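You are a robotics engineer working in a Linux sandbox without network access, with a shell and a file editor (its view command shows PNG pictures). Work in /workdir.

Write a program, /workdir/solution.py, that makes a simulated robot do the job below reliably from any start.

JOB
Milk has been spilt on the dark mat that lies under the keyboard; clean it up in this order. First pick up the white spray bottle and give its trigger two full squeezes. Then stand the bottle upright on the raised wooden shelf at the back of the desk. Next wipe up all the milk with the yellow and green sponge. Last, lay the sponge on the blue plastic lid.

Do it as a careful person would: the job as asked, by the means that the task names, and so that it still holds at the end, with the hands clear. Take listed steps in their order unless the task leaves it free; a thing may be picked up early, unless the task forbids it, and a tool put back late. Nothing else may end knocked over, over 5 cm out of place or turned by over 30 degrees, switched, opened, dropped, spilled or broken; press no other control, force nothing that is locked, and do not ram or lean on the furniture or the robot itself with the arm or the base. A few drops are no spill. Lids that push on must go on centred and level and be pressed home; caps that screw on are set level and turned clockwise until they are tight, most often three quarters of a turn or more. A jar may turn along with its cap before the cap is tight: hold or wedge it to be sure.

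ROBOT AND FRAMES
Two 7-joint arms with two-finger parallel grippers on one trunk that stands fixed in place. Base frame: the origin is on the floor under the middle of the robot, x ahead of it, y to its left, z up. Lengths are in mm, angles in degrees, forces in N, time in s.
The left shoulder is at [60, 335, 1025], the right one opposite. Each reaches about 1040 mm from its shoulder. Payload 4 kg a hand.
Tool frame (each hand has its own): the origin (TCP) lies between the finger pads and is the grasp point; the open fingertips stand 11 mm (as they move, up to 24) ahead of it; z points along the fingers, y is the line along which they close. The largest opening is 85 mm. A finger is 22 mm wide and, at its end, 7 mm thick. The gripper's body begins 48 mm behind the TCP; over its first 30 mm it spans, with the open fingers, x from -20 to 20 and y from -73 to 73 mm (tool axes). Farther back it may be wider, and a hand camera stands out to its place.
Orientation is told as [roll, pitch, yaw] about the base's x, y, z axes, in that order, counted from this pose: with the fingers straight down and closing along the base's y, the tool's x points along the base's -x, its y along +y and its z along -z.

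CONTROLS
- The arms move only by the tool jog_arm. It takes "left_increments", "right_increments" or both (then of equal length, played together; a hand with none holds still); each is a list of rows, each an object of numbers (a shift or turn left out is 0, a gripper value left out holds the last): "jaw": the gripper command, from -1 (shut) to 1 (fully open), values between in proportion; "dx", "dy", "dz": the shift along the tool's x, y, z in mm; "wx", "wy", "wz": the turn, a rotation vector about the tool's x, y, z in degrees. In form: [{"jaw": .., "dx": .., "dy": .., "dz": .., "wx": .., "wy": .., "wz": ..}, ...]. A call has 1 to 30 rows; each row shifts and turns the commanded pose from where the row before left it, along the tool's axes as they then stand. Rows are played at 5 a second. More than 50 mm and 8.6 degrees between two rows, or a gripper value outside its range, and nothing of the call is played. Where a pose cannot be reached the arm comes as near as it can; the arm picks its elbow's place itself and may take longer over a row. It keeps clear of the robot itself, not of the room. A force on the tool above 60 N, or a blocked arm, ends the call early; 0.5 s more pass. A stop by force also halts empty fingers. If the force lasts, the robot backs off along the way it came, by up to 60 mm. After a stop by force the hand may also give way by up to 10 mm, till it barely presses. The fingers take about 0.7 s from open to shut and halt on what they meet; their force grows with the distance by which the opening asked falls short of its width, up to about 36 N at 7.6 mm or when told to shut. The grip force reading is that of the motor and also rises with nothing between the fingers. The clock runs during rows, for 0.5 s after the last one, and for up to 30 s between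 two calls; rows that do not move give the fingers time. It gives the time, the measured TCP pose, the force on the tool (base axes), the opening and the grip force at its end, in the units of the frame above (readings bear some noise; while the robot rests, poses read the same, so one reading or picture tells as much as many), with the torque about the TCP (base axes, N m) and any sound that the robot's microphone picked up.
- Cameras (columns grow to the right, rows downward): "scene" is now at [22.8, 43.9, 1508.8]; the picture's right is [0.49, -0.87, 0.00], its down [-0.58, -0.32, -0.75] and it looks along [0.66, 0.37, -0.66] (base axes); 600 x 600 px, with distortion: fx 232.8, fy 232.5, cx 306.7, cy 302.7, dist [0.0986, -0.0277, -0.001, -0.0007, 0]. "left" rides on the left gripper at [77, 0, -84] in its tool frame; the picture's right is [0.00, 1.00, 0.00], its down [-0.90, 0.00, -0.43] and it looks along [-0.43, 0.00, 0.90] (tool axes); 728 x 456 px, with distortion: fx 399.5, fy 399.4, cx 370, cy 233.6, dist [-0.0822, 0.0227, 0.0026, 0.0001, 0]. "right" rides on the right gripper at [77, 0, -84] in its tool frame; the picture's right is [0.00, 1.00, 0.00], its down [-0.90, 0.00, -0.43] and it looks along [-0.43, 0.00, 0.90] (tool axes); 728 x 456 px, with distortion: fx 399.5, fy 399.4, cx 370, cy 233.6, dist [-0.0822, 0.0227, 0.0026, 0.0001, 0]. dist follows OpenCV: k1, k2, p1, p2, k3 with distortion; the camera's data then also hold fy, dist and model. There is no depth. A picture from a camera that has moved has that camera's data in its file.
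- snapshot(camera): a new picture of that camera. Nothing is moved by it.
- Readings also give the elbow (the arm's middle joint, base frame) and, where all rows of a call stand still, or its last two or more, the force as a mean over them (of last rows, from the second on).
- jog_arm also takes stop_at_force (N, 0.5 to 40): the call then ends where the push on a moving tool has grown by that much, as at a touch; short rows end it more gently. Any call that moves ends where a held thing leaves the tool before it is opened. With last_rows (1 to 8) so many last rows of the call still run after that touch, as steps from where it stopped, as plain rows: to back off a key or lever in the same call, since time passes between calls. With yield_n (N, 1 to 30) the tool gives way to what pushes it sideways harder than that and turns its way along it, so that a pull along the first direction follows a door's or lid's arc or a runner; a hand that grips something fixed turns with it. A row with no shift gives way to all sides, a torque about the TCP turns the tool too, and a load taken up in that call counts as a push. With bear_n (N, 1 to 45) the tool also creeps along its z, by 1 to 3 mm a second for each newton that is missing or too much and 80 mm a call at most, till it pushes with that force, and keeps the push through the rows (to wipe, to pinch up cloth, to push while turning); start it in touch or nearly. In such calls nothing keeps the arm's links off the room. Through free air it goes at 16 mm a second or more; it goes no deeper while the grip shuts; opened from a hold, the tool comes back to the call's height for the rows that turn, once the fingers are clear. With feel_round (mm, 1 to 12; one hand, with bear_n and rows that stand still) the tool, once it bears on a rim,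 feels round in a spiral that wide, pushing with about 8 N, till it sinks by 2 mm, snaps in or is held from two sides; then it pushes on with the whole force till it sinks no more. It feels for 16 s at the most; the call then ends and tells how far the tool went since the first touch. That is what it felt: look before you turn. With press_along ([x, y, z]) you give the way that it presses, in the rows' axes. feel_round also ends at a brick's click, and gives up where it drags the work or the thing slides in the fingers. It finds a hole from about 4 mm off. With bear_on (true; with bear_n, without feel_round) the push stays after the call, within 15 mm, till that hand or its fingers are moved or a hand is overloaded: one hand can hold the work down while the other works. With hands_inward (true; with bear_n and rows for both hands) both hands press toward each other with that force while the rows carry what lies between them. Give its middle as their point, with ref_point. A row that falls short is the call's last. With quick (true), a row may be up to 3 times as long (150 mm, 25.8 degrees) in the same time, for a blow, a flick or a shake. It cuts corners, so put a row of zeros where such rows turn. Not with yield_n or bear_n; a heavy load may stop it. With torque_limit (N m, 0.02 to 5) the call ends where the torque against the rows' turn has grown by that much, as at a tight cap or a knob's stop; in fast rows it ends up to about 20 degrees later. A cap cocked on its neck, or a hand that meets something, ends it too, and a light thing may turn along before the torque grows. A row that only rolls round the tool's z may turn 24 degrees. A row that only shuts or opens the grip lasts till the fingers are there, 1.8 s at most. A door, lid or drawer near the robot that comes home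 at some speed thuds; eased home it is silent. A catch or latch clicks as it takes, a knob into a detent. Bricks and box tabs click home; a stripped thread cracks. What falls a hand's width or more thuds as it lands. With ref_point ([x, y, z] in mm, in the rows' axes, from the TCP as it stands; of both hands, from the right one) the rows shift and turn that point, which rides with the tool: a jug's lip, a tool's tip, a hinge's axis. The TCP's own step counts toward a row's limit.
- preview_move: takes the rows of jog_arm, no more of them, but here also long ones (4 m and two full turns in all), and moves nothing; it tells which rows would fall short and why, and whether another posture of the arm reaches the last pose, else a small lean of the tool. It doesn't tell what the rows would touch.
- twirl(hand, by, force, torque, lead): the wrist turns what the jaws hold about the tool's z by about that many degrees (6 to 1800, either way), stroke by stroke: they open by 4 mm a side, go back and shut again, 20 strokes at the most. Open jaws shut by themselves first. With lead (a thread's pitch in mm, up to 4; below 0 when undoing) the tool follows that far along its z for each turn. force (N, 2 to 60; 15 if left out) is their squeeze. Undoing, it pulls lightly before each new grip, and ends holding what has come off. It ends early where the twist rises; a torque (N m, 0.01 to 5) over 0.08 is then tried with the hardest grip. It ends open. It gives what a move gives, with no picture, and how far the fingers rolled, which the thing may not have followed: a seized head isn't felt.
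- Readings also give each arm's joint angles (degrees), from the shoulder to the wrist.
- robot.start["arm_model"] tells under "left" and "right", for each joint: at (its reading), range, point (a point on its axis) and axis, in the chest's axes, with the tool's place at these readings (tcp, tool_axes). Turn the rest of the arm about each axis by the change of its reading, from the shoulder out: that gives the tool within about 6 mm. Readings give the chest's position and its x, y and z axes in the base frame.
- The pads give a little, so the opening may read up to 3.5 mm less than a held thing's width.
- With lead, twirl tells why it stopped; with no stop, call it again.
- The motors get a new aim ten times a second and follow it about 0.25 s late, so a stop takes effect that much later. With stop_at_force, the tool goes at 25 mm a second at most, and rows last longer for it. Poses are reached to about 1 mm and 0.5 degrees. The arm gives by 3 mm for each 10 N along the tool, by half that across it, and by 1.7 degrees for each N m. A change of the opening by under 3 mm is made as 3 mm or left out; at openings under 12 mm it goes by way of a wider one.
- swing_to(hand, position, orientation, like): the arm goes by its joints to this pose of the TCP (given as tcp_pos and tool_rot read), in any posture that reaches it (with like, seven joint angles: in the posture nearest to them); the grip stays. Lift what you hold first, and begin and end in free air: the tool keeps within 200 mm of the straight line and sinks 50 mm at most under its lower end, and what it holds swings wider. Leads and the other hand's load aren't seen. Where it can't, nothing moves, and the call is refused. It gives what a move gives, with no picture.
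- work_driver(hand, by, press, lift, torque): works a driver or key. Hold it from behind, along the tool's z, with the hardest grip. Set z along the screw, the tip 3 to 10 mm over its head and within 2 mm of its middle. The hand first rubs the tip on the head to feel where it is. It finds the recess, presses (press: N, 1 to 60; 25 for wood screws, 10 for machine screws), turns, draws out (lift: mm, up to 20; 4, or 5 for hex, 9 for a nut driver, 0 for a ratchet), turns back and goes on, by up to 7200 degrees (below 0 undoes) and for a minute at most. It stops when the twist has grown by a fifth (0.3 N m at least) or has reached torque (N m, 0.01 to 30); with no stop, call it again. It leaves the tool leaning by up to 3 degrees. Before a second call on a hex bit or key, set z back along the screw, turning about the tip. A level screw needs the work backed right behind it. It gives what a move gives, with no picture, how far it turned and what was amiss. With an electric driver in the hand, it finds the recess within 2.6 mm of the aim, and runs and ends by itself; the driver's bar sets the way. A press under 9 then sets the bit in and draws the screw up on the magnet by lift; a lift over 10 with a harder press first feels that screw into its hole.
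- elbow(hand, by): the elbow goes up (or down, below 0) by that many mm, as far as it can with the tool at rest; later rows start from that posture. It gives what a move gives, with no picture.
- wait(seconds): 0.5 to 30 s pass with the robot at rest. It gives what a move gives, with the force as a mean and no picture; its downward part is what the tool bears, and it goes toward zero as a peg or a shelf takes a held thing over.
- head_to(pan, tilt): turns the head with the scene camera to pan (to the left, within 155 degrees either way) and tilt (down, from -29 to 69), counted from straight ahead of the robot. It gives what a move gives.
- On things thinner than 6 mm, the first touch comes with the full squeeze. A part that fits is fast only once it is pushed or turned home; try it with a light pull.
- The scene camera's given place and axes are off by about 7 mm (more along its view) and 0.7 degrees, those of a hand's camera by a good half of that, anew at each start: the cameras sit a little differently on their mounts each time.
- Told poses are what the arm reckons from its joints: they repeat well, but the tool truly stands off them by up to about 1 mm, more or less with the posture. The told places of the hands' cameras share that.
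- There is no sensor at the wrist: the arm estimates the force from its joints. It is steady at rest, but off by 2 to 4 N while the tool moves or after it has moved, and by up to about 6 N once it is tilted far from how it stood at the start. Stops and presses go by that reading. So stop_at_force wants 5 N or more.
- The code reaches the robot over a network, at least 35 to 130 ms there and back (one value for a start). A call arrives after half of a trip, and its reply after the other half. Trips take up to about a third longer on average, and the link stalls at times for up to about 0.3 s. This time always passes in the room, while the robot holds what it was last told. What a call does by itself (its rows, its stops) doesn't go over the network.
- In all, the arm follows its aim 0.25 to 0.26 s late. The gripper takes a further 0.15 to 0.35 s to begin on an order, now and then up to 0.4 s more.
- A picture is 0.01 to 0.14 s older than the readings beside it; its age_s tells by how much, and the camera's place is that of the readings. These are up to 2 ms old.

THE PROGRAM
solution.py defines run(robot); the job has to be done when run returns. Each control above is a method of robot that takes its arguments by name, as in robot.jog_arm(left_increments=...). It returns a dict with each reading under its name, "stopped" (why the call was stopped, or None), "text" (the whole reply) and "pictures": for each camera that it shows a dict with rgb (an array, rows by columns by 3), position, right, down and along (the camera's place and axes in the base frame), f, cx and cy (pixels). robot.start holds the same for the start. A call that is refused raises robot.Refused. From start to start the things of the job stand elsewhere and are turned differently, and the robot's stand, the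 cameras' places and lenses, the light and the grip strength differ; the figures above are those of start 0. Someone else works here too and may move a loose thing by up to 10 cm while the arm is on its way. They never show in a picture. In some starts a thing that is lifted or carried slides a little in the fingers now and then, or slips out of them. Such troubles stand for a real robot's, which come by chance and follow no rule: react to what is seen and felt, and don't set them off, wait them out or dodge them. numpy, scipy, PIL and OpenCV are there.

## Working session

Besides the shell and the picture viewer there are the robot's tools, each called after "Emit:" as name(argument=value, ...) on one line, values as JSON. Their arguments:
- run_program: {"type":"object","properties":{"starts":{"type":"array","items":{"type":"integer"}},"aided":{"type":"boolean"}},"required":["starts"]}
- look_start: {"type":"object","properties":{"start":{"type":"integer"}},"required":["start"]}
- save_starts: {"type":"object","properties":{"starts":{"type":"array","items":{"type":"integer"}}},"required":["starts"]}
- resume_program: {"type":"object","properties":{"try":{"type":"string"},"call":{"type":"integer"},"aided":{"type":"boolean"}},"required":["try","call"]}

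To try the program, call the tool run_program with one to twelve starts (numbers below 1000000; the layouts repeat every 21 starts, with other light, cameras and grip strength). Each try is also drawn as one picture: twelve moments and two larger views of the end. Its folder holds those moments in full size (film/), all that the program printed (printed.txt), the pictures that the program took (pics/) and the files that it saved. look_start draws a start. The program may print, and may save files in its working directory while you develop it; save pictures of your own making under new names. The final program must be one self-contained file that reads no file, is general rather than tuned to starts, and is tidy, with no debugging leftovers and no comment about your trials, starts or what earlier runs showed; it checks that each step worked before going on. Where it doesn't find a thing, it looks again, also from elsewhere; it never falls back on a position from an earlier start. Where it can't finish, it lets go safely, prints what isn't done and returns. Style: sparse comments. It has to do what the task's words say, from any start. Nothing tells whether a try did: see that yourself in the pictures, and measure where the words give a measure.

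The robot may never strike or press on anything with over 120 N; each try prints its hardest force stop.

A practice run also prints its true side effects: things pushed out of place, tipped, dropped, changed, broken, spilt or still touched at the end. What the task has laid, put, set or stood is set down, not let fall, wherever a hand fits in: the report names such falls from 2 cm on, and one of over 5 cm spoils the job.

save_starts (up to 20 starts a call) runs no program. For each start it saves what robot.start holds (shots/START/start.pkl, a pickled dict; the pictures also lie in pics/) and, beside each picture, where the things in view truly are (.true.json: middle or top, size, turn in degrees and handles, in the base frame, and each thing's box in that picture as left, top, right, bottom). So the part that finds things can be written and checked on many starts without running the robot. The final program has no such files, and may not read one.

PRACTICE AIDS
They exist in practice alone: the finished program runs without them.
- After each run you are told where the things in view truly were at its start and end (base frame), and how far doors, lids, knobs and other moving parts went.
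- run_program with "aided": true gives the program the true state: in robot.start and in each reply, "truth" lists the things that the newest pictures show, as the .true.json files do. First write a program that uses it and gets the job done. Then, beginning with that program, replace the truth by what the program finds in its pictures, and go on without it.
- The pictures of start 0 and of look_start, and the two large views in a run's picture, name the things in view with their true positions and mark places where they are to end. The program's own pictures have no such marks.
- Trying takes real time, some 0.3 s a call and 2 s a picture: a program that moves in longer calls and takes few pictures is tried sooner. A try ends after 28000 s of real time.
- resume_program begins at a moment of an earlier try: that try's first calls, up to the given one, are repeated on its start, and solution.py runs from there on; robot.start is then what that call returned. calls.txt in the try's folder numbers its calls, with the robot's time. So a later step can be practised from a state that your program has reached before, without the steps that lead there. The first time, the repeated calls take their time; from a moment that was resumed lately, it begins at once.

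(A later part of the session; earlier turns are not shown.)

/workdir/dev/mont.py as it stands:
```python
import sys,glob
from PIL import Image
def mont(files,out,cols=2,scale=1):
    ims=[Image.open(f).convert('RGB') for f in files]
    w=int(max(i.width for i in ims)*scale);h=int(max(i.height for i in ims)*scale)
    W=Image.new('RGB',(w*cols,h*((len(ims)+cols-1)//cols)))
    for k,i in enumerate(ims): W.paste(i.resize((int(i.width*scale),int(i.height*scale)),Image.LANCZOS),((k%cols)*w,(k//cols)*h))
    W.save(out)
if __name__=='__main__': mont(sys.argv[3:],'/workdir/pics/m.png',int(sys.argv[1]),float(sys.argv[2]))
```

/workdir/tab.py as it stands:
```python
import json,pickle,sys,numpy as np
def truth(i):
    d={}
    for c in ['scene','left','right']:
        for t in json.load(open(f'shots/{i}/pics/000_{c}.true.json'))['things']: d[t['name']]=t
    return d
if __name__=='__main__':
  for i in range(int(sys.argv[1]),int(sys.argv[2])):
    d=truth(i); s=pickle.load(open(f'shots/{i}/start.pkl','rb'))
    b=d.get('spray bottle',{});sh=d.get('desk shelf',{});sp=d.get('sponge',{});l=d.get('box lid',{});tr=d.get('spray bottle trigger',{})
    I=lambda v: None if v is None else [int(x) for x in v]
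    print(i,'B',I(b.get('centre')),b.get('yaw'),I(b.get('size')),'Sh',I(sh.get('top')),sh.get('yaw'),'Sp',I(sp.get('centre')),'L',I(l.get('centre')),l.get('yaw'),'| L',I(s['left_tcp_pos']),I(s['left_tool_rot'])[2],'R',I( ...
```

```bash
cd /workdir; cat src/b_vision.py
```

```text
# ---------------------------------------------------------------- shapes

def cuboid(xs, ys, zs):
    return np.array(list(itertools.product(xs, ys, zs)), float)


def oval(*rings):
    """Points on level ellipses, each given as (half length, half width, height)."""
    t = np.linspace(0, 2 * np.pi, 16, endpoint=False)
    return np.array([(a * np.cos(k), b * np.sin(k), z) for a, b, z in rings for k in t])


def slab(outline, half_width):
    return np.array([(x, y, z) for x, z in outline for y in (-half_width, half_width)], float)


def rounded(length, width, radius, zs):
    corners = cuboid((radius - length / 2, length / 2 - radius),
                     (radius - width / 2, width / 2 - radius), [0])
    return np.vstack([corner + oval(*[(radius, radius, z) for z in zs]) for corner in corners])


# A thing is a list of convex parts with their paints, the paint that it is known by,
# and the ways in which it can rest, the usual one first.
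Thing = namedtuple('Thing', 'name parts mark rests')

BOTTLE = Thing('bottle', [
    (oval((49, 27, 1), (52, 29, 10), (52, 29, 98)), 'label'),
    (oval((52, 29, 98), (45, 27, 122), (18.5, 17, 171)), 'white'),
    (oval((18.5, 17, 171), (14, 14, 184)), 'white'),
    (oval((14, 14, 184), (14, 14, 207)), 'white'),
    (oval((16.3, 16.3, 207), (16.3, 16.3, 227)), 'teal'),
    (cuboid((-58, -45), (-7.5, 7.5), (253, 267)), 'teal'),
    (slab([(-47, 223), (-41, 223), (-42, 201), (-47, 201)], 6), 'teal'),
    (slab([(-39, 244), (-30, 240), (-41, 223), (-47, 223)], 6), 'teal'),
    (oval((10.5, 10.5, 227), (10.5, 10.5, 238)), 'teal'),
    (slab([(-45, 247), (-45, 269), (18, 269), (18, 237), (-22, 239)], 12), 'white'),
    (slab([(18, 237), (18, 269), (27, 261), (40, 233), (34, 227)], 12), 'white'),
], 'teal', [shift()])

SPONGE = Thing('sponge', [
    (rounded(90, 60, 6, (0, 24)), 'yellow'),
    (rounded(90, 60, 6, (24, 32)), 'green'),
], 'green', [shift(), shift(z=32) @ turn('x', 180), shift(y=16, z=30) @ turn('x', 90)])

LID = Thing('lid', [(rounded(400, 290, 40, (4, 20)), 'blue')], 'blue', [shift()])

# Borders of the bare wood of desk and shelf: two ends, and the way to the wooden side.
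WOOD_EDGES = [
    ((-252, -410, DESK_Z), (-252, 165, DESK_Z), (1, 0, 0)),
    ((-245, 169, DESK_Z), (300, 169, DESK_Z), (0, -1, 0)),
    ((-245, -422, DESK_Z), (190, -413, DESK_Z), (0, 1, 0)),
    ((203, -425, DESK_Z), (192, -560, DESK_Z), (1, 0, 0)),
    ((555, -450, 1008), (555, 240, 1008), (0, 0, -1)),
    ((400, 254, 1003), (555, 254, 1003), (0, -1, 0)),
    ((400, -467, 1003), (555, -467, 1003), (0, 1, 0)),
]
BARE_MAT = [(185, -428), (175, -600), (135, -740), (100, -740), (-72, -588), (-260, -760),
            (-350, -700), (-290, -610), (-250, -520), (-238, -434)]


# ---------------------------------------------------------------- vision

class View:
    """An undistorted picture with its camera and, for each paint, the evidence per pixel."""

    def __init__(self, picture, correction=(0, 0, 0)):
        self.lens = np.array([[picture['f'], 0, picture['cx']],
                              [0, picture.get('fy', picture['f']), picture['cy']], [0, 0, 1]])
        self.axes = np.column_stack([picture['right'], picture['down'], picture['along']])
        self.eye = np.asarray(picture['position'], float) + correction
        distortion = np.asarray(picture.get('dist', np.zeros(5)), float)
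        rgb = np.ascontiguousarray(picture['rgb'], np.uint8)
        self.rgb = cv2.GaussianBlur(cv2.undistort(rgb, self.lens, distortion), (0, 0), 0.7)
        self.open = cv2.undistort(np.full(rgb.shape[:2], 255, np.uint8), self.lens, distortion) > 250
        hue, sat, val = np.moveaxis(
            cv2.cvtColor(self.rgb.astype(np.float32) / 255, cv2.COLOR_RGB2HSV), 2, 0)

        def tint(low, high, least_sat, least_val):
            return (hue > low) & (hue < high) & (sat > least_sat) & (val > least_val)

        teal, green = tint(168, 203, 0.33, 0.1), tint(85, 166, 0.22, 0.1)
        yellow, blue = tint(42, 85, 0.36, 0.15), tint(212, 240, 0.48, 0.27)
        self.wood = tint(12, 40, 0.36, 0.22)
        white = ((sat < 0.24) & (val > 0.42)) | ((sat < 0.12) & (val > 0.3))
        dark = (val < 0.3) & ~teal & ~green & ~yellow
        self.paint = {'teal': teal, 'green': green, 'yellow': yellow, 'blue': blue,
                      'white': white, 'label': white | teal}
        self.evidence = {
            'teal': np.where(teal, 4.0, np.where(dark, -0.4, -4.0)),
            'white': np.where(white, 1.0, np.where(dark, -0.1, np.where(teal, -4.0, -1.0))),
            'label': np.where(white | teal, 0.7, np.where(self.wood | blue, -0.7, -0.1)),
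            'green': np.where(green, 1.0, np.where(dark | yellow, -0.1, -1.0)),
            'yellow': np.where(yellow, 1.0, np.where(dark | green, -0.1, -1.0)),
            'blue': np.where(blue, 1.0, np.where(self.wood, -1.0, -0.05)),
        }

    def project(self, points):
        local = (points - self.eye) @ self.axes
        return (local @ self.lens[:2].T) / np.maximum(local[..., 2:], 1.0), local[..., 2]

    def sample(self, image, points):
        pixels, depth = self.project(points)
        values = map_coordinates(image.astype(np.float32), np.moveaxis(pixels[..., ::-1], -1, 0),
                                 order=1)
        return values * (depth > 1)

    def at_height(self, pixel, height):
        ray = self.axes @ np.linalg.solve(self.lens, [*pixel, 1])
        return self.eye + ray * (height - self.eye[2]) / min(ray[2], -1e-6)

    def correct(self, error):
        self.eye, self.axes = apply(error, self.eye), error[:3, :3] @ self.axes

    def hide(self, points):
        """Leave out whatever lies behind the hull of these points."""
        pixels, depth = self.project(points)
        if depth.min() > 1:
            cover = np.zeros(self.open.shape, np.uint8)
            cv2.fillConvexPoly(cover, cv2.convexHull(pixels.astype(np.int32)), 1)
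            self.open &= cover == 0

    def render(self, thing, pose):
        """Yield, for each paint of the thing, a window of the picture and its mask in it."""
        drawn = [(*self.project(apply(pose, points)), paint) for points, paint in thing.parts]
        drawn = sorted((d for d in drawn if d[1].min() > 10), key=lambda d: -d[1].mean())
        if not drawn:
            return
        pixels = np.vstack([d[0] for d in drawn])
        low = np.maximum(pixels.min(0), 0).astype(int)
        high = np.minimum(pixels.max(0) + 2, self.open.shape[::-1]).astype(int)
        if (high <= low).any():
            return
        window = np.s_[low[1]:high[1], low[0]:high[0]]
        paints = sorted({d[2] for d in drawn})
        labels = np.zeros((high - low)[::-1], np.uint8)
        for pixels, _, paint in drawn:
            hull = cv2.convexHull(np.round((pixels - low) * 8).astype(np.int32))
            cv2.fillConvexPoly(labels, hull, paints.index(paint) + 1, shift=3)
        labels *= self.open[window]
        for index, paint in enumerate(paints):
            yield paint, window, labels == index + 1


def match(views, thing, pose, paints=None):
    return sum(view.evidence[paint][window][mask].sum()
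               for view in views for paint, window, mask in view.render(thing, pose)
               if paints is None or paint in paints)


def shows(view, thing, pose, expected=False):
    """Whether the picture has the thing's paints where this pose puts them.

    Its mark must be among them, unless it stands where it was expected.
    """
    hits = {paint: view.paint[paint][window][mask] for paint, window, mask in view.render(thing, pose)}
    middles = apply(pose, [points.mean(0) for points, _ in thing.parts])
    if not hits or (pose[2, 2] < 0.5 and view.sample(view.open, middles).mean() < 0.8):
        return False
    marked, overall = hits.get(thing.mark, np.zeros(0)), np.concatenate(list(hits.values()))
    if expected and overall.sum() > max(3000, 0.68 * overall.size):
        return True
    return marked.sum() >= max(25, 0.55 * marked.size) and match([view], thing, pose) > 0


def climb(score, pose, moves, sizes):
    """Improve a pose by trying each move, a function of pose and size, in both directions."""
    best = score(pose)
    for size in sizes:
        for _ in range(12):
            before = best
            for move, sign in itertools.product(moves, (1, -1)):
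                trial = move(pose, sign * size)
                value = score(trial)
                if value > best:
                    pose, best = trial, value
            if best == before:
                break
    return pose, best


def level_moves(degrees_per_mm):
    def spin(pose, size):
        return shift(*pose[:3, 3]) @ turn('z', size * degrees_per_mm) @ shift(*-pose[:3, 3]) @ pose

    def slide(angle):
        return lambda pose, size: shift(size * np.cos(angle), size * np.sin(angle)) @ pose

    return [spin] + [slide(angle) for angle in np.radians([0, 45, 90, 135])]


def search(views, thing, supported, hint=None):
    """The resting pose of the thing that fits the pictures best, or None if none fits."""
    def score(pose):
        return match(views, thing, pose)

    def near_hint(pose, limits):
        return hint is not None and np.less(gap(hint, pose), limits).all()

    anchors = [points.mean(0) for points, paint in thing.parts if paint == thing.mark][:3]
    blobs = []
    for view in views:
        marked = (view.paint[thing.mark] & view.open).astype(np.uint8)
        _, _, stats, middles = cv2.connectedComponentsWithStats(marked)
        largest = 1 + np.argsort(-stats[1:, cv2.CC_STAT_AREA])[:6]
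        blobs += [(view, middles[i]) for i in largest if stats[i, cv2.CC_STAT_AREA] >= 12]
    hints = [] if hint is None else [hint]
    starts = list(hints)
    for rest in thing.rests:
        guesses = []
        for yaw, height in itertools.product(range(0, 360, 30), (DESK_Z, LID_Z, SHELF_Z)):
            turned = shift(z=height) @ turn('z', yaw) @ rest
            for (view, pixel), anchor in itertools.product(blobs, apply(turned, anchors)):
                pose = shift(*view.at_height(pixel, anchor[2]) - anchor) @ turned
                if supported(pose, height):
                    guesses.append(pose)
        starts += sorted(guesses, key=score)[-4 if rest is thing.rests[0] else -2:]
    fits = [climb(score, pose, level_moves(1.5), (12, 6, 3)) for pose in starts]
    fits.sort(key=lambda fit: -fit[1] * (1.3 if near_hint(fit[0], (25, 15)) else 1))
    refined = (climb(score, pose, level_moves(1.5), (3, 1.5, 0.7))[0] for pose, _ in fits)
    for pose in itertools.chain(refined, hints):
        if any(shows(view, thing, pose, near_hint(pose, (12, 10))) for view in views):
            return pose
    return None


def hanging_pose(view, expected):
    """The bottle's pose in a grip on its head, where it may have slid and swung."""
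    moves = [lambda pose, size: pose @ shift(x=size), lambda pose, size: pose @ shift(z=size),
             lambda pose, size: pose @ shift(z=215) @ turn('y', size) @ shift(z=-215)]
    fits = [climb(lambda pose: match([view], BOTTLE, pose, ['teal']), raised(expected, -sag),
                  moves, (4, 2, 1, 0.5)) for sag in (0, 10, 20)]
    pose, _ = max(fits, key=lambda fit: fit[1])
    return pose if shows(view, BOTTLE, pose) else None


def fit_desk(views, lid):
    """Lay the borders of desk, mat and shelf on the pictures, starting from the lid."""
    inside, outside = [], []
    for start, end, inward in WOOD_EDGES:
        points = np.linspace(start, end, int(np.linalg.norm(np.subtract(end, start)) / 15))
        for offset in (4, 10, 25):
            inside.append(points + offset * np.array(inward))
            outside.append(points - offset * np.array(inward))
    pairs = np.stack([np.vstack(inside), np.vstack(outside)])

    def contrast(pose):
        points = apply(pose, pairs)
        total = 0
        for view in views:
            wood = view.sample(view.wood, points)
            total += ((wood[0] - wood[1]) * view.sample(view.open, points).min(0)).sum()
        return total / pairs.shape[1]

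    heading = heading_of(lid)
    if abs(wrap(heading - bearing((0, 0), lid[:2, 3]))) > 90:
        heading += 180
    guesses = [shift(*lid[:2, 3]) @ turn('z', heading + yaw) @ shift(x, y) for x, y, yaw in
               itertools.product(range(-90, 91, 45), range(-90, 91, 45), range(-24, 25, 8))]
    fits = [climb(contrast, pose, level_moves(0.2), (16, 8, 4, 2))
            for pose in sorted(guesses, key=contrast)[-3:]]
    desk, quality = max(fits, key=lambda fit: fit[1])
    return desk if quality > 0.3 else None


def mounting_error(view, tool):
    """How far a hand's camera sits off its told place, from the pale strips on its open fingers."""
    on, off = [], []
    for side in (1, -1):
        for z in np.linspace(-23, 9, 14):
            on += [(10, side * 45.6, z), (10, side * 49.6, z)]
            off += [(10, side * 44.4, z), (10, side * 50.8, z)]
        for y in np.linspace(46, 49.2, 5):
            on += [(10, side * y, -24), (10, side * y, 9.8)]
            off += [(10, side * y, -25.4), (10, side * y, 11.4)]
    shade = np.log(view.rgb + 12.0).mean(2)
    error = np.zeros(3)
    for steps in (np.arange(-12, 12.1), np.arange(-1, 1.1, 0.25)):
        trials = error + cuboid(steps, steps, steps)
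        strip, beside = (view.sample(shade, apply(tool, np.array(points) - trials[:, None]))
                         for points in (on, off))
        sharpness = np.minimum(np.abs(strip - beside), 0.6).mean(1)
        error = trials[sharpness.argmax()]
    return error if sharpness.max() > 0.25 else np.zeros(3)


def exposure(model, shade, where):
    """The factor that makes a map as bright as the model in these places, glare apart."""
    where = where & (model < 100)
    return (model[where].sum() + 1) / (shade[where].sum() + 1)


class MatMap:
    """The bare mat and the wood beside it as seen from straight above, one pixel to the mm."""

    def __init__(self, views, desk):
        outline = np.array(BARE_MAT)
        low, high = outline.min(0), outline.max(0) + (0, 60)
        xs, ys = np.meshgrid(np.arange(low[0], high[0]), np.arange(low[1], high[1]))
        self.points = apply(desk, np.stack([xs, ys, np.full(xs.shape, DESK_Z + 1)], -1))
        self.to_map = shift(*-low) @ np.linalg.inv(desk)
        bare = cv2.fillPoly(np.zeros(xs.shape, np.uint8), [(outline - low).astype(np.int32)], 1)
        sights = np.array([view.sample(view.open, self.points) > 0.99 for view in views])
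        shades = np.array([view.sample(view.rgb.min(2), self.points) for view in views])
        for shade, sight in zip(shades[1:], sights[1:]):
            shade *= exposure(shades[0], shade, sight & sights[0] & (bare > 0))
        self.seen = sights.any(0) & ((bare > 0) | (ys > outline[-1, 1]))
        self.mat = self.seen & (bare > 0)
        self.shade = (shades * sights).sum(0) / np.maximum(sights.sum(0), 1)

    def patches(self, mask, least_area):
        count, labels, stats, _ = cv2.connectedComponentsWithStats(mask.astype(np.uint8))
        return [labels == i for i in range(1, count) if stats[i, cv2.CC_STAT_AREA] >= least_area]

    def puddles(self):
        """Solid pale patches with a sharp rim, unlike worn flecks or glare."""
        def disc(size):
            return cv2.getStructuringElement(cv2.MORPH_ELLIPSE, (size, size))

        if not self.mat.any():
            return []
        shade = np.where(self.mat, self.shade, np.median(self.shade[self.mat])).astype(np.uint8)
        above = cv2.morphologyEx(shade, cv2.MORPH_TOPHAT, np.ones((121, 121), np.uint8))
        solid = cv2.morphologyEx(above, cv2.MORPH_OPEN, disc(15))
        found = []
        for patch in self.patches(solid > max(30, 0.55 * solid.max()), 250):
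            patch = patch.astype(np.uint8)
            rim = cv2.dilate(patch, disc(17)) > cv2.dilate(patch, disc(9))
            if self.mat[rim].mean() > 0.8 and np.median(shade[patch > 0]) > 1.4 * np.median(shade[rim]):
                found.append(self.points[patch > 0])
        return found

    def leftovers(self, before, puddle):
        """Film and beads of milk, told from the mat's own marks by the picture before wiping."""
        wet = np.zeros(self.seen.shape, np.uint8)
        columns, rows, _ = np.round(apply(self.to_map, puddle)).astype(int).T
        wet[rows, columns] = 1
        wet = cv2.dilate(wet, np.ones((11, 11), np.uint8))
        near = cv2.dilate(wet, np.ones((141, 141), np.uint8)).astype(bool) & self.seen & before.seen
        dry = near & self.mat & (wet == 0)
        clean = cv2.inpaint(before.shade.astype(np.uint8), wet, 7, cv2.INPAINT_TELEA)
        shade = self.shade * exposure(before.shade, self.shade, dry)
        excess = shade - cv2.dilate(clean, np.ones((5, 5), np.uint8))
        film = cv2.blur(np.clip(excess, -20, 20), (7, 7)) > clean * np.where(wet, 0.25, 0.06)
        patches = self.patches(film & near & self.mat, 40) + self.patches((excess > 35) & near, 2)
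        return [self.points[patch] for patch in patches]
```

```bash
cd /workdir; P=runs/047_start7031/pics; python3 dev/mont.py 3 0.7 $P/010_left.png $P/124_left.png $P/129_left.png $P/419_left.png $P/422_left.png $P/425_left.png $P/441_left.png $P/444_left.png $P/447_left.png $P/463_left.png $P/465_left.png $P/488_left.png; cp pics/m.png pics/a7031.png
```

```text
(no output)
```

View /workdir/pics/a7031.png

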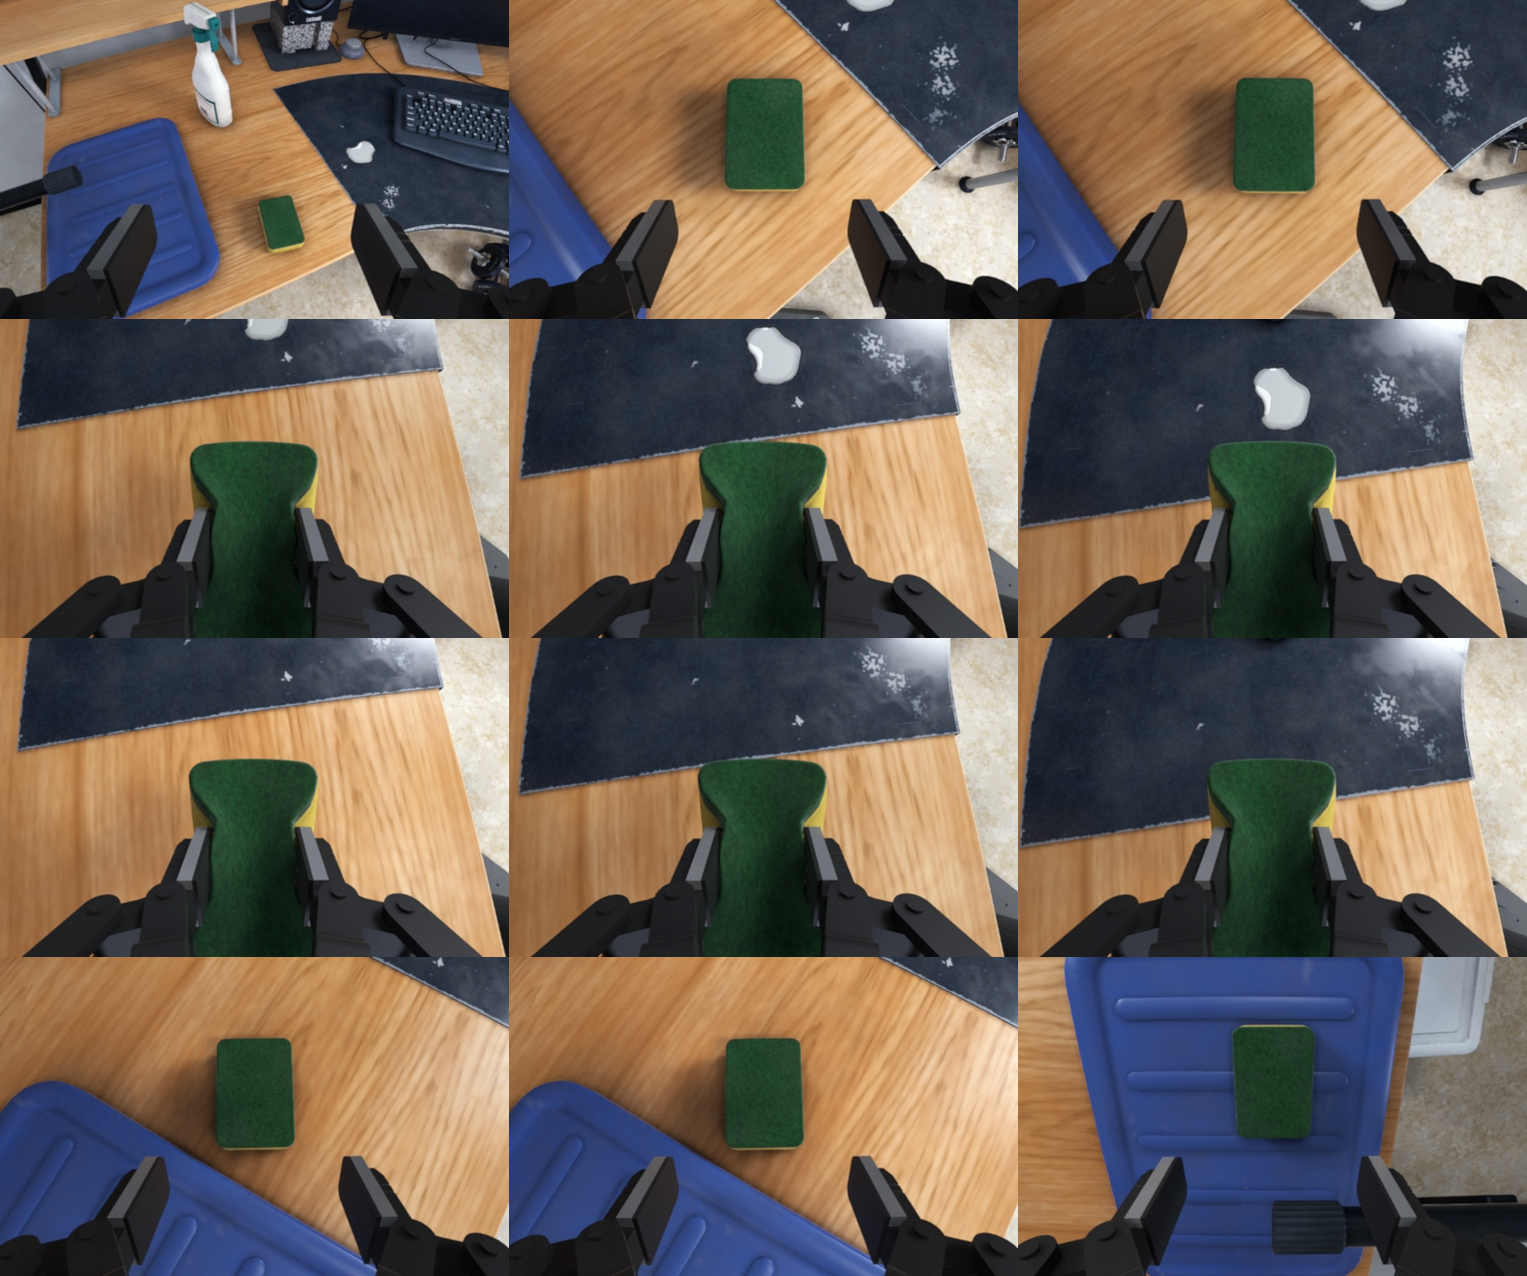

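```bash
cd /workdir; cat src/a_geometry.py src/c_arm.py
```

```text
"""Squeeze the spray bottle twice, shelve it, wipe up the milk and lay the sponge on the lid.

Poses are 4 x 4 matrices in the base frame, in mm. The desk's frame has x toward the
desk's back and y to its left; the bottle's frame has x from its nozzle to its tail.
"""
import contextlib
import itertools
from collections import namedtuple

import cv2
import numpy as np
from scipy.ndimage import map_coordinates
from scipy.spatial.transform import Rotation

DESK_Z, LID_Z, SHELF_Z = 705, 725, 915


class Trouble(Exception):
    """A step cannot go on as it was planned."""


class NoRoute(Trouble):
    """The arm cannot take its load there from the posture that it has."""


# ---------------------------------------------------------------- poses

def shift(x=0.0, y=0.0, z=0.0):
    pose = np.eye(4)
    pose[:3, 3] = x, y, z
    return pose


def turn(axes, angles):
    pose = np.eye(4)
    pose[:3, :3] = Rotation.from_euler(axes, angles, degrees=True).as_matrix()
    return pose


FINGERS_DOWN = turn('y', 180)


def aim(heading, pitch):
    """Tool orientation with the fingers pitched below the heading and the camera on top."""
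    return turn('z', heading) @ turn('y', pitch + 90) @ turn('z', 180)


def apply(pose, points):
    return np.asarray(points, float) @ pose[:3, :3].T + pose[:3, 3]


def bearing(start, end):
    return np.degrees(np.arctan2(end[1] - start[1], end[0] - start[0]))


def heading_of(pose):
    return bearing((0, 0), pose[:2, 0])


def wrap(angle):
    return (angle + 180) % 360 - 180


def rotation_vector(a, b):
    return Rotation.from_matrix(a[:3, :3].T @ b[:3, :3]).as_rotvec(degrees=True)


def gap(a, b):
    """Distance and angle between two poses."""
    return np.linalg.norm(a[:3, 3] - b[:3, 3]), np.linalg.norm(rotation_vector(a, b))


def raised(pose, height):
    return shift(z=height) @ pose


def backed(pose, distance):
    return pose @ shift(z=-distance)


def over(start, end):
    """A route that does its level part at the height of its higher end."""
    rise = end[2, 3] - start[2, 3]
    return [end] if abs(rise) < 5 else [raised(start, rise) if rise > 0 else raised(end, -rise), end]


def subdivide(start, route, step, angle):
    poses = []
    for end in route:
        distance, swing = gap(start, end)
        count = max(1, int(np.ceil(max(distance / step, swing / angle))))
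        parts = np.arange(1, count + 1)[:, None] / count
        leg = np.tile(np.eye(4), (count, 1, 1))
        leg[:, :3, :3] = start[:3, :3] @ Rotation.from_rotvec(
            parts * rotation_vector(start, end), degrees=True).as_matrix()
        leg[:, :3, 3] = start[:3, 3] + parts * (end[:3, 3] - start[:3, 3])
        poses.extend(leg)
        start = end
    return poses


# ---------------------------------------------------------------- obstacles

def block(frame, low, high, pad=0.0):
    """A box between two corners in a frame, grown all round by pad."""
    low, high = np.array(low, float), np.array(high, float)
    return frame @ shift(*(low + high) / 2), (high - low) / 2, pad


def rod(start, end, radius):
    line = end - start
    frame = shift(*start) @ turn('yz', [np.degrees(np.arctan2(np.hypot(*line[:2]), line[2])),
                                        bearing(start, end)])
    return block(frame, (0, 0, 0), (0, 0, np.linalg.norm(line)), radius)


def furniture(desk):
    keyboard = desk @ shift(-76, -600) @ turn('z', -45)
    monitor = desk @ shift(260, -700) @ turn('z', -45)
    return [
        block(desk, (-1200, -1500, 0), (600, 600, DESK_Z)),
        block(desk, (275, -467, DESK_Z), (560, 255, SHELF_Z)),
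        block(desk, (275, -470, SHELF_Z), (560, -440, 1010)),
        block(desk, (275, 228, SHELF_Z), (560, 258, 1010)),
        block(desk, (535, -467, SHELF_Z), (560, 255, 1010)),
        block(desk, (590, -1500, 0), (700, 1000, 2500)),
        block(desk, (250, -730, DESK_Z), (600, -470, 1030)),
        rod(apply(desk, (23, 50, 821)), apply(desk, (-4, 450, 832)), 30),
        block(keyboard, (0, -480, DESK_Z), (220, 0, 740)),
        block(monitor, (-40, -640, DESK_Z), (200, 40, 1200)),
    ]


TRUNK = [
    block(shift(), (-100, -470, 0), (167, 470, 740)),
    rod(np.array([60, 335, 745.]), np.array([60, 335, 1025.]), 55),
    rod(np.array([60, -335, 745.]), np.array([60, -335, 1025.]), 55),
    rod(np.array([-40, 0, 745.]), np.array([-40, 0, 1500.]), 60),
    rod(np.array([0, 0, 1450.]), np.array([0, 0, 1550.]), 100),
]

# Balls as (x, y, z, radius): a hand in its tool frame, and the loads in their own frames.
HAND_BALLS = np.array([(0, 46, 0, 12), (0, -46, 0, 12), (0, 52, -58, 24), (0, -52, -58, 24),
                       (77, 0, -96, 32), (0, 0, -90, 44), (0, 0, -165, 66), (0, 0, -240, 52)], float)

LIMB_RADII = np.repeat([70, 62], 4)

Load = namedtuple('Load', 'balls kg')
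NO_LOAD = Load(np.zeros((0, 4)), 0)
LOADS = {
    'bottle': Load(np.array([(24, 0, 48, 32), (-24, 0, 48, 32), (20, 0, 100, 33), (-20, 0, 100, 33),
                             (0, 0, 160, 28), (18, 0, 245, 30), (-35, 0, 240, 30)], float), 0.82),
    'sponge': Load(np.array([(x, y, 27, 12) for x in (-38, 0, 38) for y in (-22, 0, 22)], float), 0),
}

# The most that the shoulder holds up without sagging, in N m.
SHOULDER_TORQUE = 33.4


def moved(pose, load):
    return Load(np.column_stack([apply(pose, load.balls[:, :3]), load.balls[:, 3]]), load.kg)


class Obstacles:
    def __init__(self, blocks):
        frames, halves, self.pads = map(np.array, zip(*blocks))
        self.axes = np.hstack(list(frames[:, :3, :3]))
        self.offsets = np.einsum('mj,mji->mi', frames[:, :3, 3], frames[:, :3, :3]).ravel()
        self.halves = halves.ravel()

    def clearance(self, centres, radii):
        beyond = np.maximum(np.abs(centres @ self.axes - self.offsets) - self.halves, 0) ** 2
        distances = np.sqrt(beyond[..., 0::3] + beyond[..., 1::3] + beyond[..., 2::3]) - self.pads
        return (distances.min(-1) - radii).min(-1)


# ---------------------------------------------------------------- arms

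class Arm:
    """Kinematics of one arm, for many postures at once."""

    def __init__(self, model, chest):
        self.reference = np.array(model['at'], float)
        self.low, self.high = np.array(model['range'], float).T
        self.points = apply(chest, model['point'])
        axes = np.array(model['axis'], float) @ chest[:3, :3].T
        self.axes = axes / np.linalg.norm(axes, axis=1)[:, None]
        self.skews = np.array([np.cross(np.eye(3), axis) for axis in self.axes])
        self.tool = shift(*model['tcp'])
        self.tool[:3, :3] = np.array(model['tool_axes']).T
        self.tool = chest @ self.tool
        tool, joints, axes = (part[0] for part in self.forward(np.zeros((1, 7))))
        self.shoulder, self.upright = joints[1], tool[:3, :3]
        self.upper, self.fore, self.hand = np.diff([*joints[[1, 3, 5], 2], tool[2, 3]])
        self.signs = np.round(axes[:, 1] + axes[:, 2])

    def forward(self, q):
        """Tool poses, and a point on each joint's axis with its direction."""
        angles = np.radians(q - self.reference)[..., None, None]
        turns = np.eye(3) + np.sin(angles) * self.skews + (1 - np.cos(angles)) * (self.skews @ self.skews)
        steps = np.tile(np.eye(4), (len(q), 7, 1, 1))
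        steps[..., :3, :3] = turns
        steps[..., :3, 3] = self.points - np.einsum('njab,jb->nja', turns, self.points)
        for i in range(1, 7):
            steps[:, i] = steps[:, i - 1] @ steps[:, i]
        joints = np.einsum('njab,jb->nja', steps[..., :3, :3], self.points) + steps[..., :3, 3]
        return steps[:, 6] @ self.tool, joints, np.einsum('njab,jb->nja', steps[..., :3, :3], self.axes)

    def stretch(self, pose):
        return np.linalg.norm(pose[:3, 3] - self.hand * pose[:3, 2] - self.shoulder)

    def reaches(self, route, spare=0):
        return all(255 + spare < self.stretch(pose) < self.upper + self.fore - 12 - spare for pose in route)

    def postures(self, pose):
        """Joint angles for a tool pose, with the elbow at places all round its upper arc."""
        if not self.reaches([pose]):
            return np.zeros((0, 7))
        wrist = pose[:3, 3] - self.hand * pose[:3, 2] - self.shoulder
        length = np.linalg.norm(wrist)
        line = wrist / length
        side = np.cross(line, (0, 0, 1))
        side /= np.linalg.norm(side)
        along = (self.upper ** 2 - self.fore ** 2 + length ** 2) / (2 * length)
        swivel, lean, bend = cuboid(np.radians(np.arange(-90, 91, 15)), (1, -1), (1, -1)).T
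        elbow = along * line + np.sqrt(self.upper ** 2 - along ** 2) * (
            np.outer(np.cos(swivel), np.cross(side, line)) + np.outer(np.sin(swivel), side))

        def polar(direction, sign):
            return np.column_stack([np.arctan2(sign * direction[:, 1], sign * direction[:, 0]),
                                    sign * np.arccos(np.clip(direction[:, 2], -1, 1))])

        first = polar(elbow / self.upper, lean)
        frame = Rotation.from_euler('ZY', first)
        second = polar(frame.inv().apply(wrist - elbow) / self.fore, 1)
        frame = frame * Rotation.from_euler('ZY', second)
        rest = frame.inv().as_matrix() @ pose[:3, :3] @ self.upright.T
        roll = np.arctan2(bend * rest[:, 2, 1], -bend * rest[:, 2, 0])
        q = np.degrees(np.column_stack([first, second, polar(rest[:, :, 2], bend), roll])) * self.signs
        return q[self.room(q) > 3]

    def room(self, q):
        return np.minimum(q - self.low, self.high - q).min(1)

    def strength(self, q, load):
        """The torque that the shoulder has to spare under the weight of arm and load."""
        tool, joints, axes = self.forward(q)
        levers = np.stack([joints[:, 3], joints[:, 5], tool[:, :3, 3]], 1) - joints[:, 1:2]
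        moment = 9.81e-3 * np.array([1.98, 1.9, 1.03 + load.kg]) @ levers
        return SHOULDER_TORQUE - np.abs(np.cross(moment, axes[:, 1])[:, 2])

    @staticmethod
    def limbs(joints):
        """The middles of four balls along the upper arm and four along the forearm."""
        shoulder, elbow, wrist = joints[:, 1:2], joints[:, 3:4], joints[:, 5:6]
        return np.hstack([shoulder + np.array([0.45, 0.65, 0.85, 1])[:, None] * (elbow - shoulder),
                          elbow + np.array([0.25, 0.5, 0.75, 1])[:, None] * (wrist - elbow)])

    def clearance(self, q, obstacles, load=NO_LOAD):
        tool, joints, _ = self.forward(q)
        balls = np.vstack([HAND_BALLS, load.balls])
        hand = np.einsum('nab,kb->nka', tool[:, :3, :3], balls[:, :3]) + tool[:, None, :3, 3]
        limbs, radii = self.limbs(joints), np.r_[LIMB_RADII, balls[:, 3]]
        own = np.linalg.norm(hand[:, :, None] - limbs[:, None, :4], axis=-1).min(2) - balls[:, 3] - 65
        return np.minimum(obstacles.clearance(np.hstack([limbs, hand]), radii), own.min(1))

    def margins(self, q, obstacles, load):
        """What is left to the joints' ends, to the obstacles, of strength and to a straight wrist."""
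        return np.column_stack([self.room(q), self.clearance(q, obstacles, load),
                                self.strength(q, load), np.abs(q[:, 5])])

    def track(self, q, pose):
        """Take each posture to a pose nearby, as the controller would, and tell which get there."""
        for _ in range(3):
            tool, joints, axes = self.forward(q)
            error = np.hstack([(pose[:3, 3] - tool[:, :3, 3]) / 300,
                               np.cross(tool[:, :3, :3], pose[:3, :3], axis=-2).sum(2) / 2])
            jacobian = np.concatenate([np.cross(axes, tool[:, None, :3, 3] - joints) / 300, axes], 2)
            gram = jacobian.transpose(0, 2, 1) @ jacobian + 1e-3 * np.eye(6)
            q = q + np.degrees(jacobian @ np.linalg.solve(gram, error[..., None]))[..., 0]
        return q, np.abs(error).max(1) < 0.015

    def follow(self, q, start, route, obstacles, load=NO_LOAD, given=False):
        """Play straight moves from each posture.

        Returns the end postures and their merit, which is -inf where the route fails.
        A given posture may be a tight one already, but must not get any tighter.
        """
        q = np.array(q, float).reshape(-1, 7)
        floors = np.tile([2.0, 0.0, 0.0], (len(q), 1))
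        if given:
            floors = np.minimum(floors, self.margins(q, obstacles, load)[:, :3] - (1, 2, 0.4))
        slack = np.tile([30.0, 15.0, 2.5, 20.0], (len(q), 1))
        alive = np.arange(len(q) if self.reaches(route) else 0)
        for pose in subdivide(start, route, 45, 10):
            if not len(alive):
                break
            q[alive], arrived = self.track(q[alive], pose)
            slack[alive] = np.minimum(slack[alive], self.margins(q[alive], obstacles, load))
            alive = alive[(slack[alive, :3] > floors[alive]).all(1) & arrived]
        merit = np.full(len(q), -np.inf)
        merit[alive] = slack[alive] @ (1, 1.5, 4, 0.5) - 10
        return q, merit

    def blocks(self, q):
        tool, joints, _ = (part[0] for part in self.forward(np.array([q])))
        return ([rod(joints[1], joints[3], 65), rod(joints[3], joints[5], 58)]
                + [block(tool, ball[:3], ball[:3], ball[3]) for ball in HAND_BALLS])


class Hand:
    """One arm with its gripper and camera."""

    def __init__(self, robot, name, readings):
        self.robot, self.name, self.readings = robot, name, readings
        chest = shift(*readings['chest position'])
        self.arm = Arm(readings['arm_model'][name], chest)
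        self.camera_error = mounting_error(View(readings['pictures'][name]), self.pose)
        self.furniture = None
        self.clicks = 0

    @property
    def pose(self):
        return (shift(*self.readings[self.name + '_tcp_pos'])
                @ turn('xyz', self.readings[self.name + '_tool_rot']) @ FINGERS_DOWN)

    @property
    def joints(self):
        return np.array(self.readings[self.name + '_joint angles'], float)

    @property
    def width(self):
        return self.readings[self.name + '_grip_width']

    @property
    def grip(self):
        return self.readings[self.name + '_grip_force']

    def view(self, picture=None):
        if picture is None:
            self.readings.update(self.robot.wait(seconds=0.5))
            picture = self.robot.snapshot(camera=self.name)['pictures'][self.name]
        view = View(picture, self.pose[:3, :3] @ self.camera_error)
        for side in (1, -1):
            pad = side * (self.width / 2 + np.array([0.5, 12]))
            view.hide(apply(self.pose, cuboid((-11, 12), pad, (-30, 24 - 0.13 * self.width))))
            view.hide(apply(self.pose, cuboid((-15, 20), (pad[1] - side * 8, side * 75), (-55, -15))))
        return view

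    def play(self, poses, openings=None, **options):
        """One row to each pose; returns why the call was stopped, if it was."""
        rows, last = [], self.pose
        for index, pose in enumerate(poses):
            step = np.r_[(np.linalg.inv(last) @ pose)[:3, 3], rotation_vector(last, pose)]
            rows.append(dict(zip(('dx', 'dy', 'dz', 'wx', 'wy', 'wz'), step.tolist())))
            if openings is not None:
                rows[-1]['jaw'] = float(np.clip(openings[index] / 42.5 - 1, -1, 1))
            last = pose
        reply = self.robot.jog_arm(**{self.name + '_increments': rows}, **options)
        self.readings.update(reply)
        self.clicks += 'click' in reply['text']
        return reply['stopped']

    def jaw(self, opening):
        self.play([self.pose] * 6, [opening] * 6)

    def safe_rows(self, poses):
        """How many of these poses to play at once: few near furniture, as the elbow may stray."""
        if self.furniture is None:
            return len(poses)
        q = [self.joints[None]]
        for pose in poses:
            q.append(self.arm.track(q[-1], pose)[0])
        joints = self.arm.forward(np.vstack(q))[1]
        room = self.furniture.clearance(self.arm.limbs(joints), LIMB_RADII)
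        if room.min() < min(-12, room[0] - 3):
            raise Trouble(f'the {self.name} arm would come too near the furniture')
        stray = np.linalg.norm(np.diff(joints[:, 3], axis=0), axis=1).cumsum() / 5
        return max(3, np.cumprod(room[1:] - stray > -20).sum())

    def glide(self, route, step=40, angle=7, tolerance=9):
        ahead = subdivide(self.pose, route, step, angle)
        while ahead:
            count = self.safe_rows(ahead[:30])
            poses, ahead = ahead[:count], ahead[count:]
            stopped = self.play(poses)
            distance, swing = gap(self.pose, poses[-1])
            if stopped or distance > tolerance or swing > tolerance / 2:
                raise Trouble(f'the {self.name} arm did not get there: {stopped or "it fell short"}')

    def feel(self, pose, force, step=3):
        """Move toward a pose until something pushes back; returns whether it did."""
        return bool(self.play(subdivide(self.pose, [pose], step, 3)[:30], stop_at_force=force))

    def rehearse(self, route, obstacles, load=NO_LOAD):
        return self.arm.follow(self.joints, self.pose, route, obstacles, load, given=True)

    def can_swing(self, goal, obstacles):
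        count = 3 + int(np.abs(goal - self.joints).max() / 4)
        clear = self.arm.clearance(np.linspace(self.joints, goal, count), obstacles)
        return clear.min() > min(20, clear[0] - 2, clear[-1] - 2)

    def swing(self, goal):
        """Go straight in joint space, in pieces short enough to keep to that line."""
        start = self.joints
        count = int(np.ceil(np.abs(goal - start).max() / 45))
        for q in np.linspace(start, goal, count + 1)[1:]:
            pose = self.arm.forward(q[None])[0][0]
            angles = Rotation.from_matrix((pose @ FINGERS_DOWN)[:3, :3]).as_euler('xyz', degrees=True)
            try:
                reply = self.robot.swing_to(hand=self.name, position=pose[:3, 3].tolist(),
                                            orientation=angles.tolist(), like=q.tolist())
            except self.robot.Refused:
                return False
            self.readings.update(reply)
            if reply['stopped']:
                raise Trouble(f'the {self.name} arm was stopped: {reply["stopped"]}')
        return True
```

```bash
cd /workdir; cut -c1-110 runs/047_start7031/calls.txt | sed -n '392,442p' | tr '\n' ';'; echo; cat build.sh; wc -l dev/fake.py dev/stress.py; cat dev/stress.py
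```

```text
392 706.6 s jog_arm;393 707.7 s wait;394 707.8 s snapshot;395 708.9 s jog_arm;396 710.0 s wait;397 710.1 s snapshot;398 711.4 s wait;399 711.5 s snapshot;400 712.8 s head_to;401 713.9 s wait;402 714.0 s snapshot;403 718.9 s jog_arm;404 720.1 s jog_arm;405 723.3 s jog_arm;406 724.4 s jog_arm;407 725.3 s jog_arm;408 729.5 s jog_arm;409 734.5 s jog_arm;410 736.9 s jog_arm;411 738.8 s jog_arm;412 739.9 s wait;413 740.0 s snapshot;414 741.2 s wait;415 741.4 s snapshot;416 742.5 s head_to;417 743.6 s wait;418 743.8 s snapshot;419 752.1 s jog_arm;420 754.0 s jog_arm;421 755.1 s wait;422 755.2 s snapshot;423 756.7 s jog_arm;424 757.9 s wait;425 758.0 s snapshot;426 759.1 s jog_arm;427 761.4 s jog_arm;428 763.8 s jog_arm;429 765.2 s jog_arm;430 766.5 s jog_arm;431 770.1 s jog_arm;432 775.4 s jog_arm;433 777.9 s jog_arm;434 779.7 s jog_arm;435 780.8 s wait;436 780.9 s snapshot;437 782.2 s wait;438 782.3 s snapshot;439 783.5 s head_to;440 784.6 s wait;441 784.7 s snapshot;442 789.6 s jog_arm;
#!/bin/bash
cd /workdir
cat src/a_geometry.py src/b_vision.py src/c_arm.py src/d_job.py > dev/clean.py
if [ "$1" = dbg ]; then cat dev/clean.py dev/dbg.py > solution.py; else cp dev/clean.py solution.py; fi
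  90 dev/fake.py
  64 dev/stress.py
 154 total
import sys
src=open('/workdir/dev/fake.py').read().split("def one(a):")[0]
exec(src)
F={}
class Strict(Fake):
    def jog_arm(s,stop_at_force=None,**k):
        s.n+=1; (key,rows),=k.items(); h=key.split('_')[0]; A=s.A[h]; T0=T=shift(*s.r[h+'_tcp_pos'])@turn('xyz',s.r[h+'_tool_rot'])@FINGERS_DOWN; P=[]
        for r in rows:
            assert np.linalg.norm([r['dx'],r['dy'],r['dz']])<=50 and np.linalg.norm([r['wx'],r['wy'],r['wz']])<=8.6
            M=shift(r['dx'],r['dy'],r['dz']); M[:3,:3]=Rotation.from_rotvec([r['wx'],r['wy'],r['wz']],degrees=True).as_matrix(); T=T@M; P.append(T)
            if 'jaw' in r:
                w=(r['jaw']+1)*42.5; s.r[h+'_grip_width'],s.r[h+'_grip_force']=(28,30) if w<1 else (38,7) if abs(w-36)<.1 else (49,30) if abs(w-38)<.1 else (w,0)
                if abs(w-38)<.1 and F.get('kind')=='trig' and F.setdefault('done',s.n)==s.n: s.r[h+'_grip_width']=60
        stop=None
        if stop_at_force==5: P[-1]=raised(P[-1],12); stop='touch'
        if stop_at_force==7:
            j=F['job']; b=T0@np.linalg.inv(j.holding[1].held); room=b[2,3]-(j.support_height(b) or 0)
            if room<40: P=[raised(T0,-max(room,0))]; stop='touch'
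        q=np.array([s.r[h+'_joint angles']],float); last=T0
        for p in P:
            n,ok=A.track(q,p); n,ok=A.track(n,p)
            if A.room(n)[0]<0 or not A.reaches([p],-8): s.log.append(f'SHORT({h[0]} room {A.room(n)[0]:.0f} st {A.stretch(p):.0f})'); break
            q,last=n,p
            j=F['job']
            if j.desk is not None:
                hand=[x for x in j.hands if x.name==h][0]
                c=Obstacles(furniture(j.desk)).clearance(A.limbs(A.forward(q)[1]),LIMB_RADII)[0]
                if c<-20: s.log.append(f'HIT({c:.0f})')
        s.set(h,q[0],last); return dict(s.r,stopped=stop,text='click')
def hanging_pose(v,e):
    F['looks']=F.get('looks',0)+1
    if F['kind']=='slide%d'%F['looks'] or (F['kind']=='slides' and F['looks']<4): return raised(e,-28)
    return e
_carry=Job.carry
def carry(s,route,*a,**k):
    F['carries']=F.get('carries',0)+1
    if F['kind']=='drop%d'%F['carries']:
        if len(route)>1: _carry(s,route[:-1],*a,**k)
        P=subdivide(s.holder.pose,route[-1:],10,3); s.holder.glide([P[len(P)//2]],20,5)
        b=s.holder.pose@np.linalg.inv(s.holding[1].held); z=s.support_height(b)
        s.robot.log.append(f'DROP {s.holding[0].name} {s.d(b)} from {b[2,3]-(z or 0):.0f}')
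        s.robot.r[s.holder.name+'_grip_width']=s.holding[1].shut; s.robot.r[s.holder.name+'_grip_force']=0; s.readings.update(s.robot.r)
    return _carry(s,route,*a,**k)
Job.carry=carry
def one(a):
    F.clear(); F['kind']=a[2]
    r=Strict(*a[:2]); t=time.time(); job=F['job']=J(r)
    try:
        for st in(job.survey,job.spray,job.shelve,job.wipe,job.lay_sponge,job.finish):
            for k in range(8):
                try:
                    if k: job.let_go()
                    st(); break
                except Trouble as e:
                    if k==7: raise
                    r.log.append(f'RETRY({e})')
    except Trouble as e: r.log.append(f'TROUBLE {st.__name__} {e}')
    except Exception: r.log.append('TROUBLE '+traceback.format_exc())
    return f'{a} {time.time()-t:.0f}s n{r.n} '+' '.join(r.log)
if __name__=='__main__':
    import multiprocessing as mp
    L=eval(sys.argv[1])
    with mp.Pool(2) as p:
        for x in p.imap(one,L): print(x,flush=True)
```

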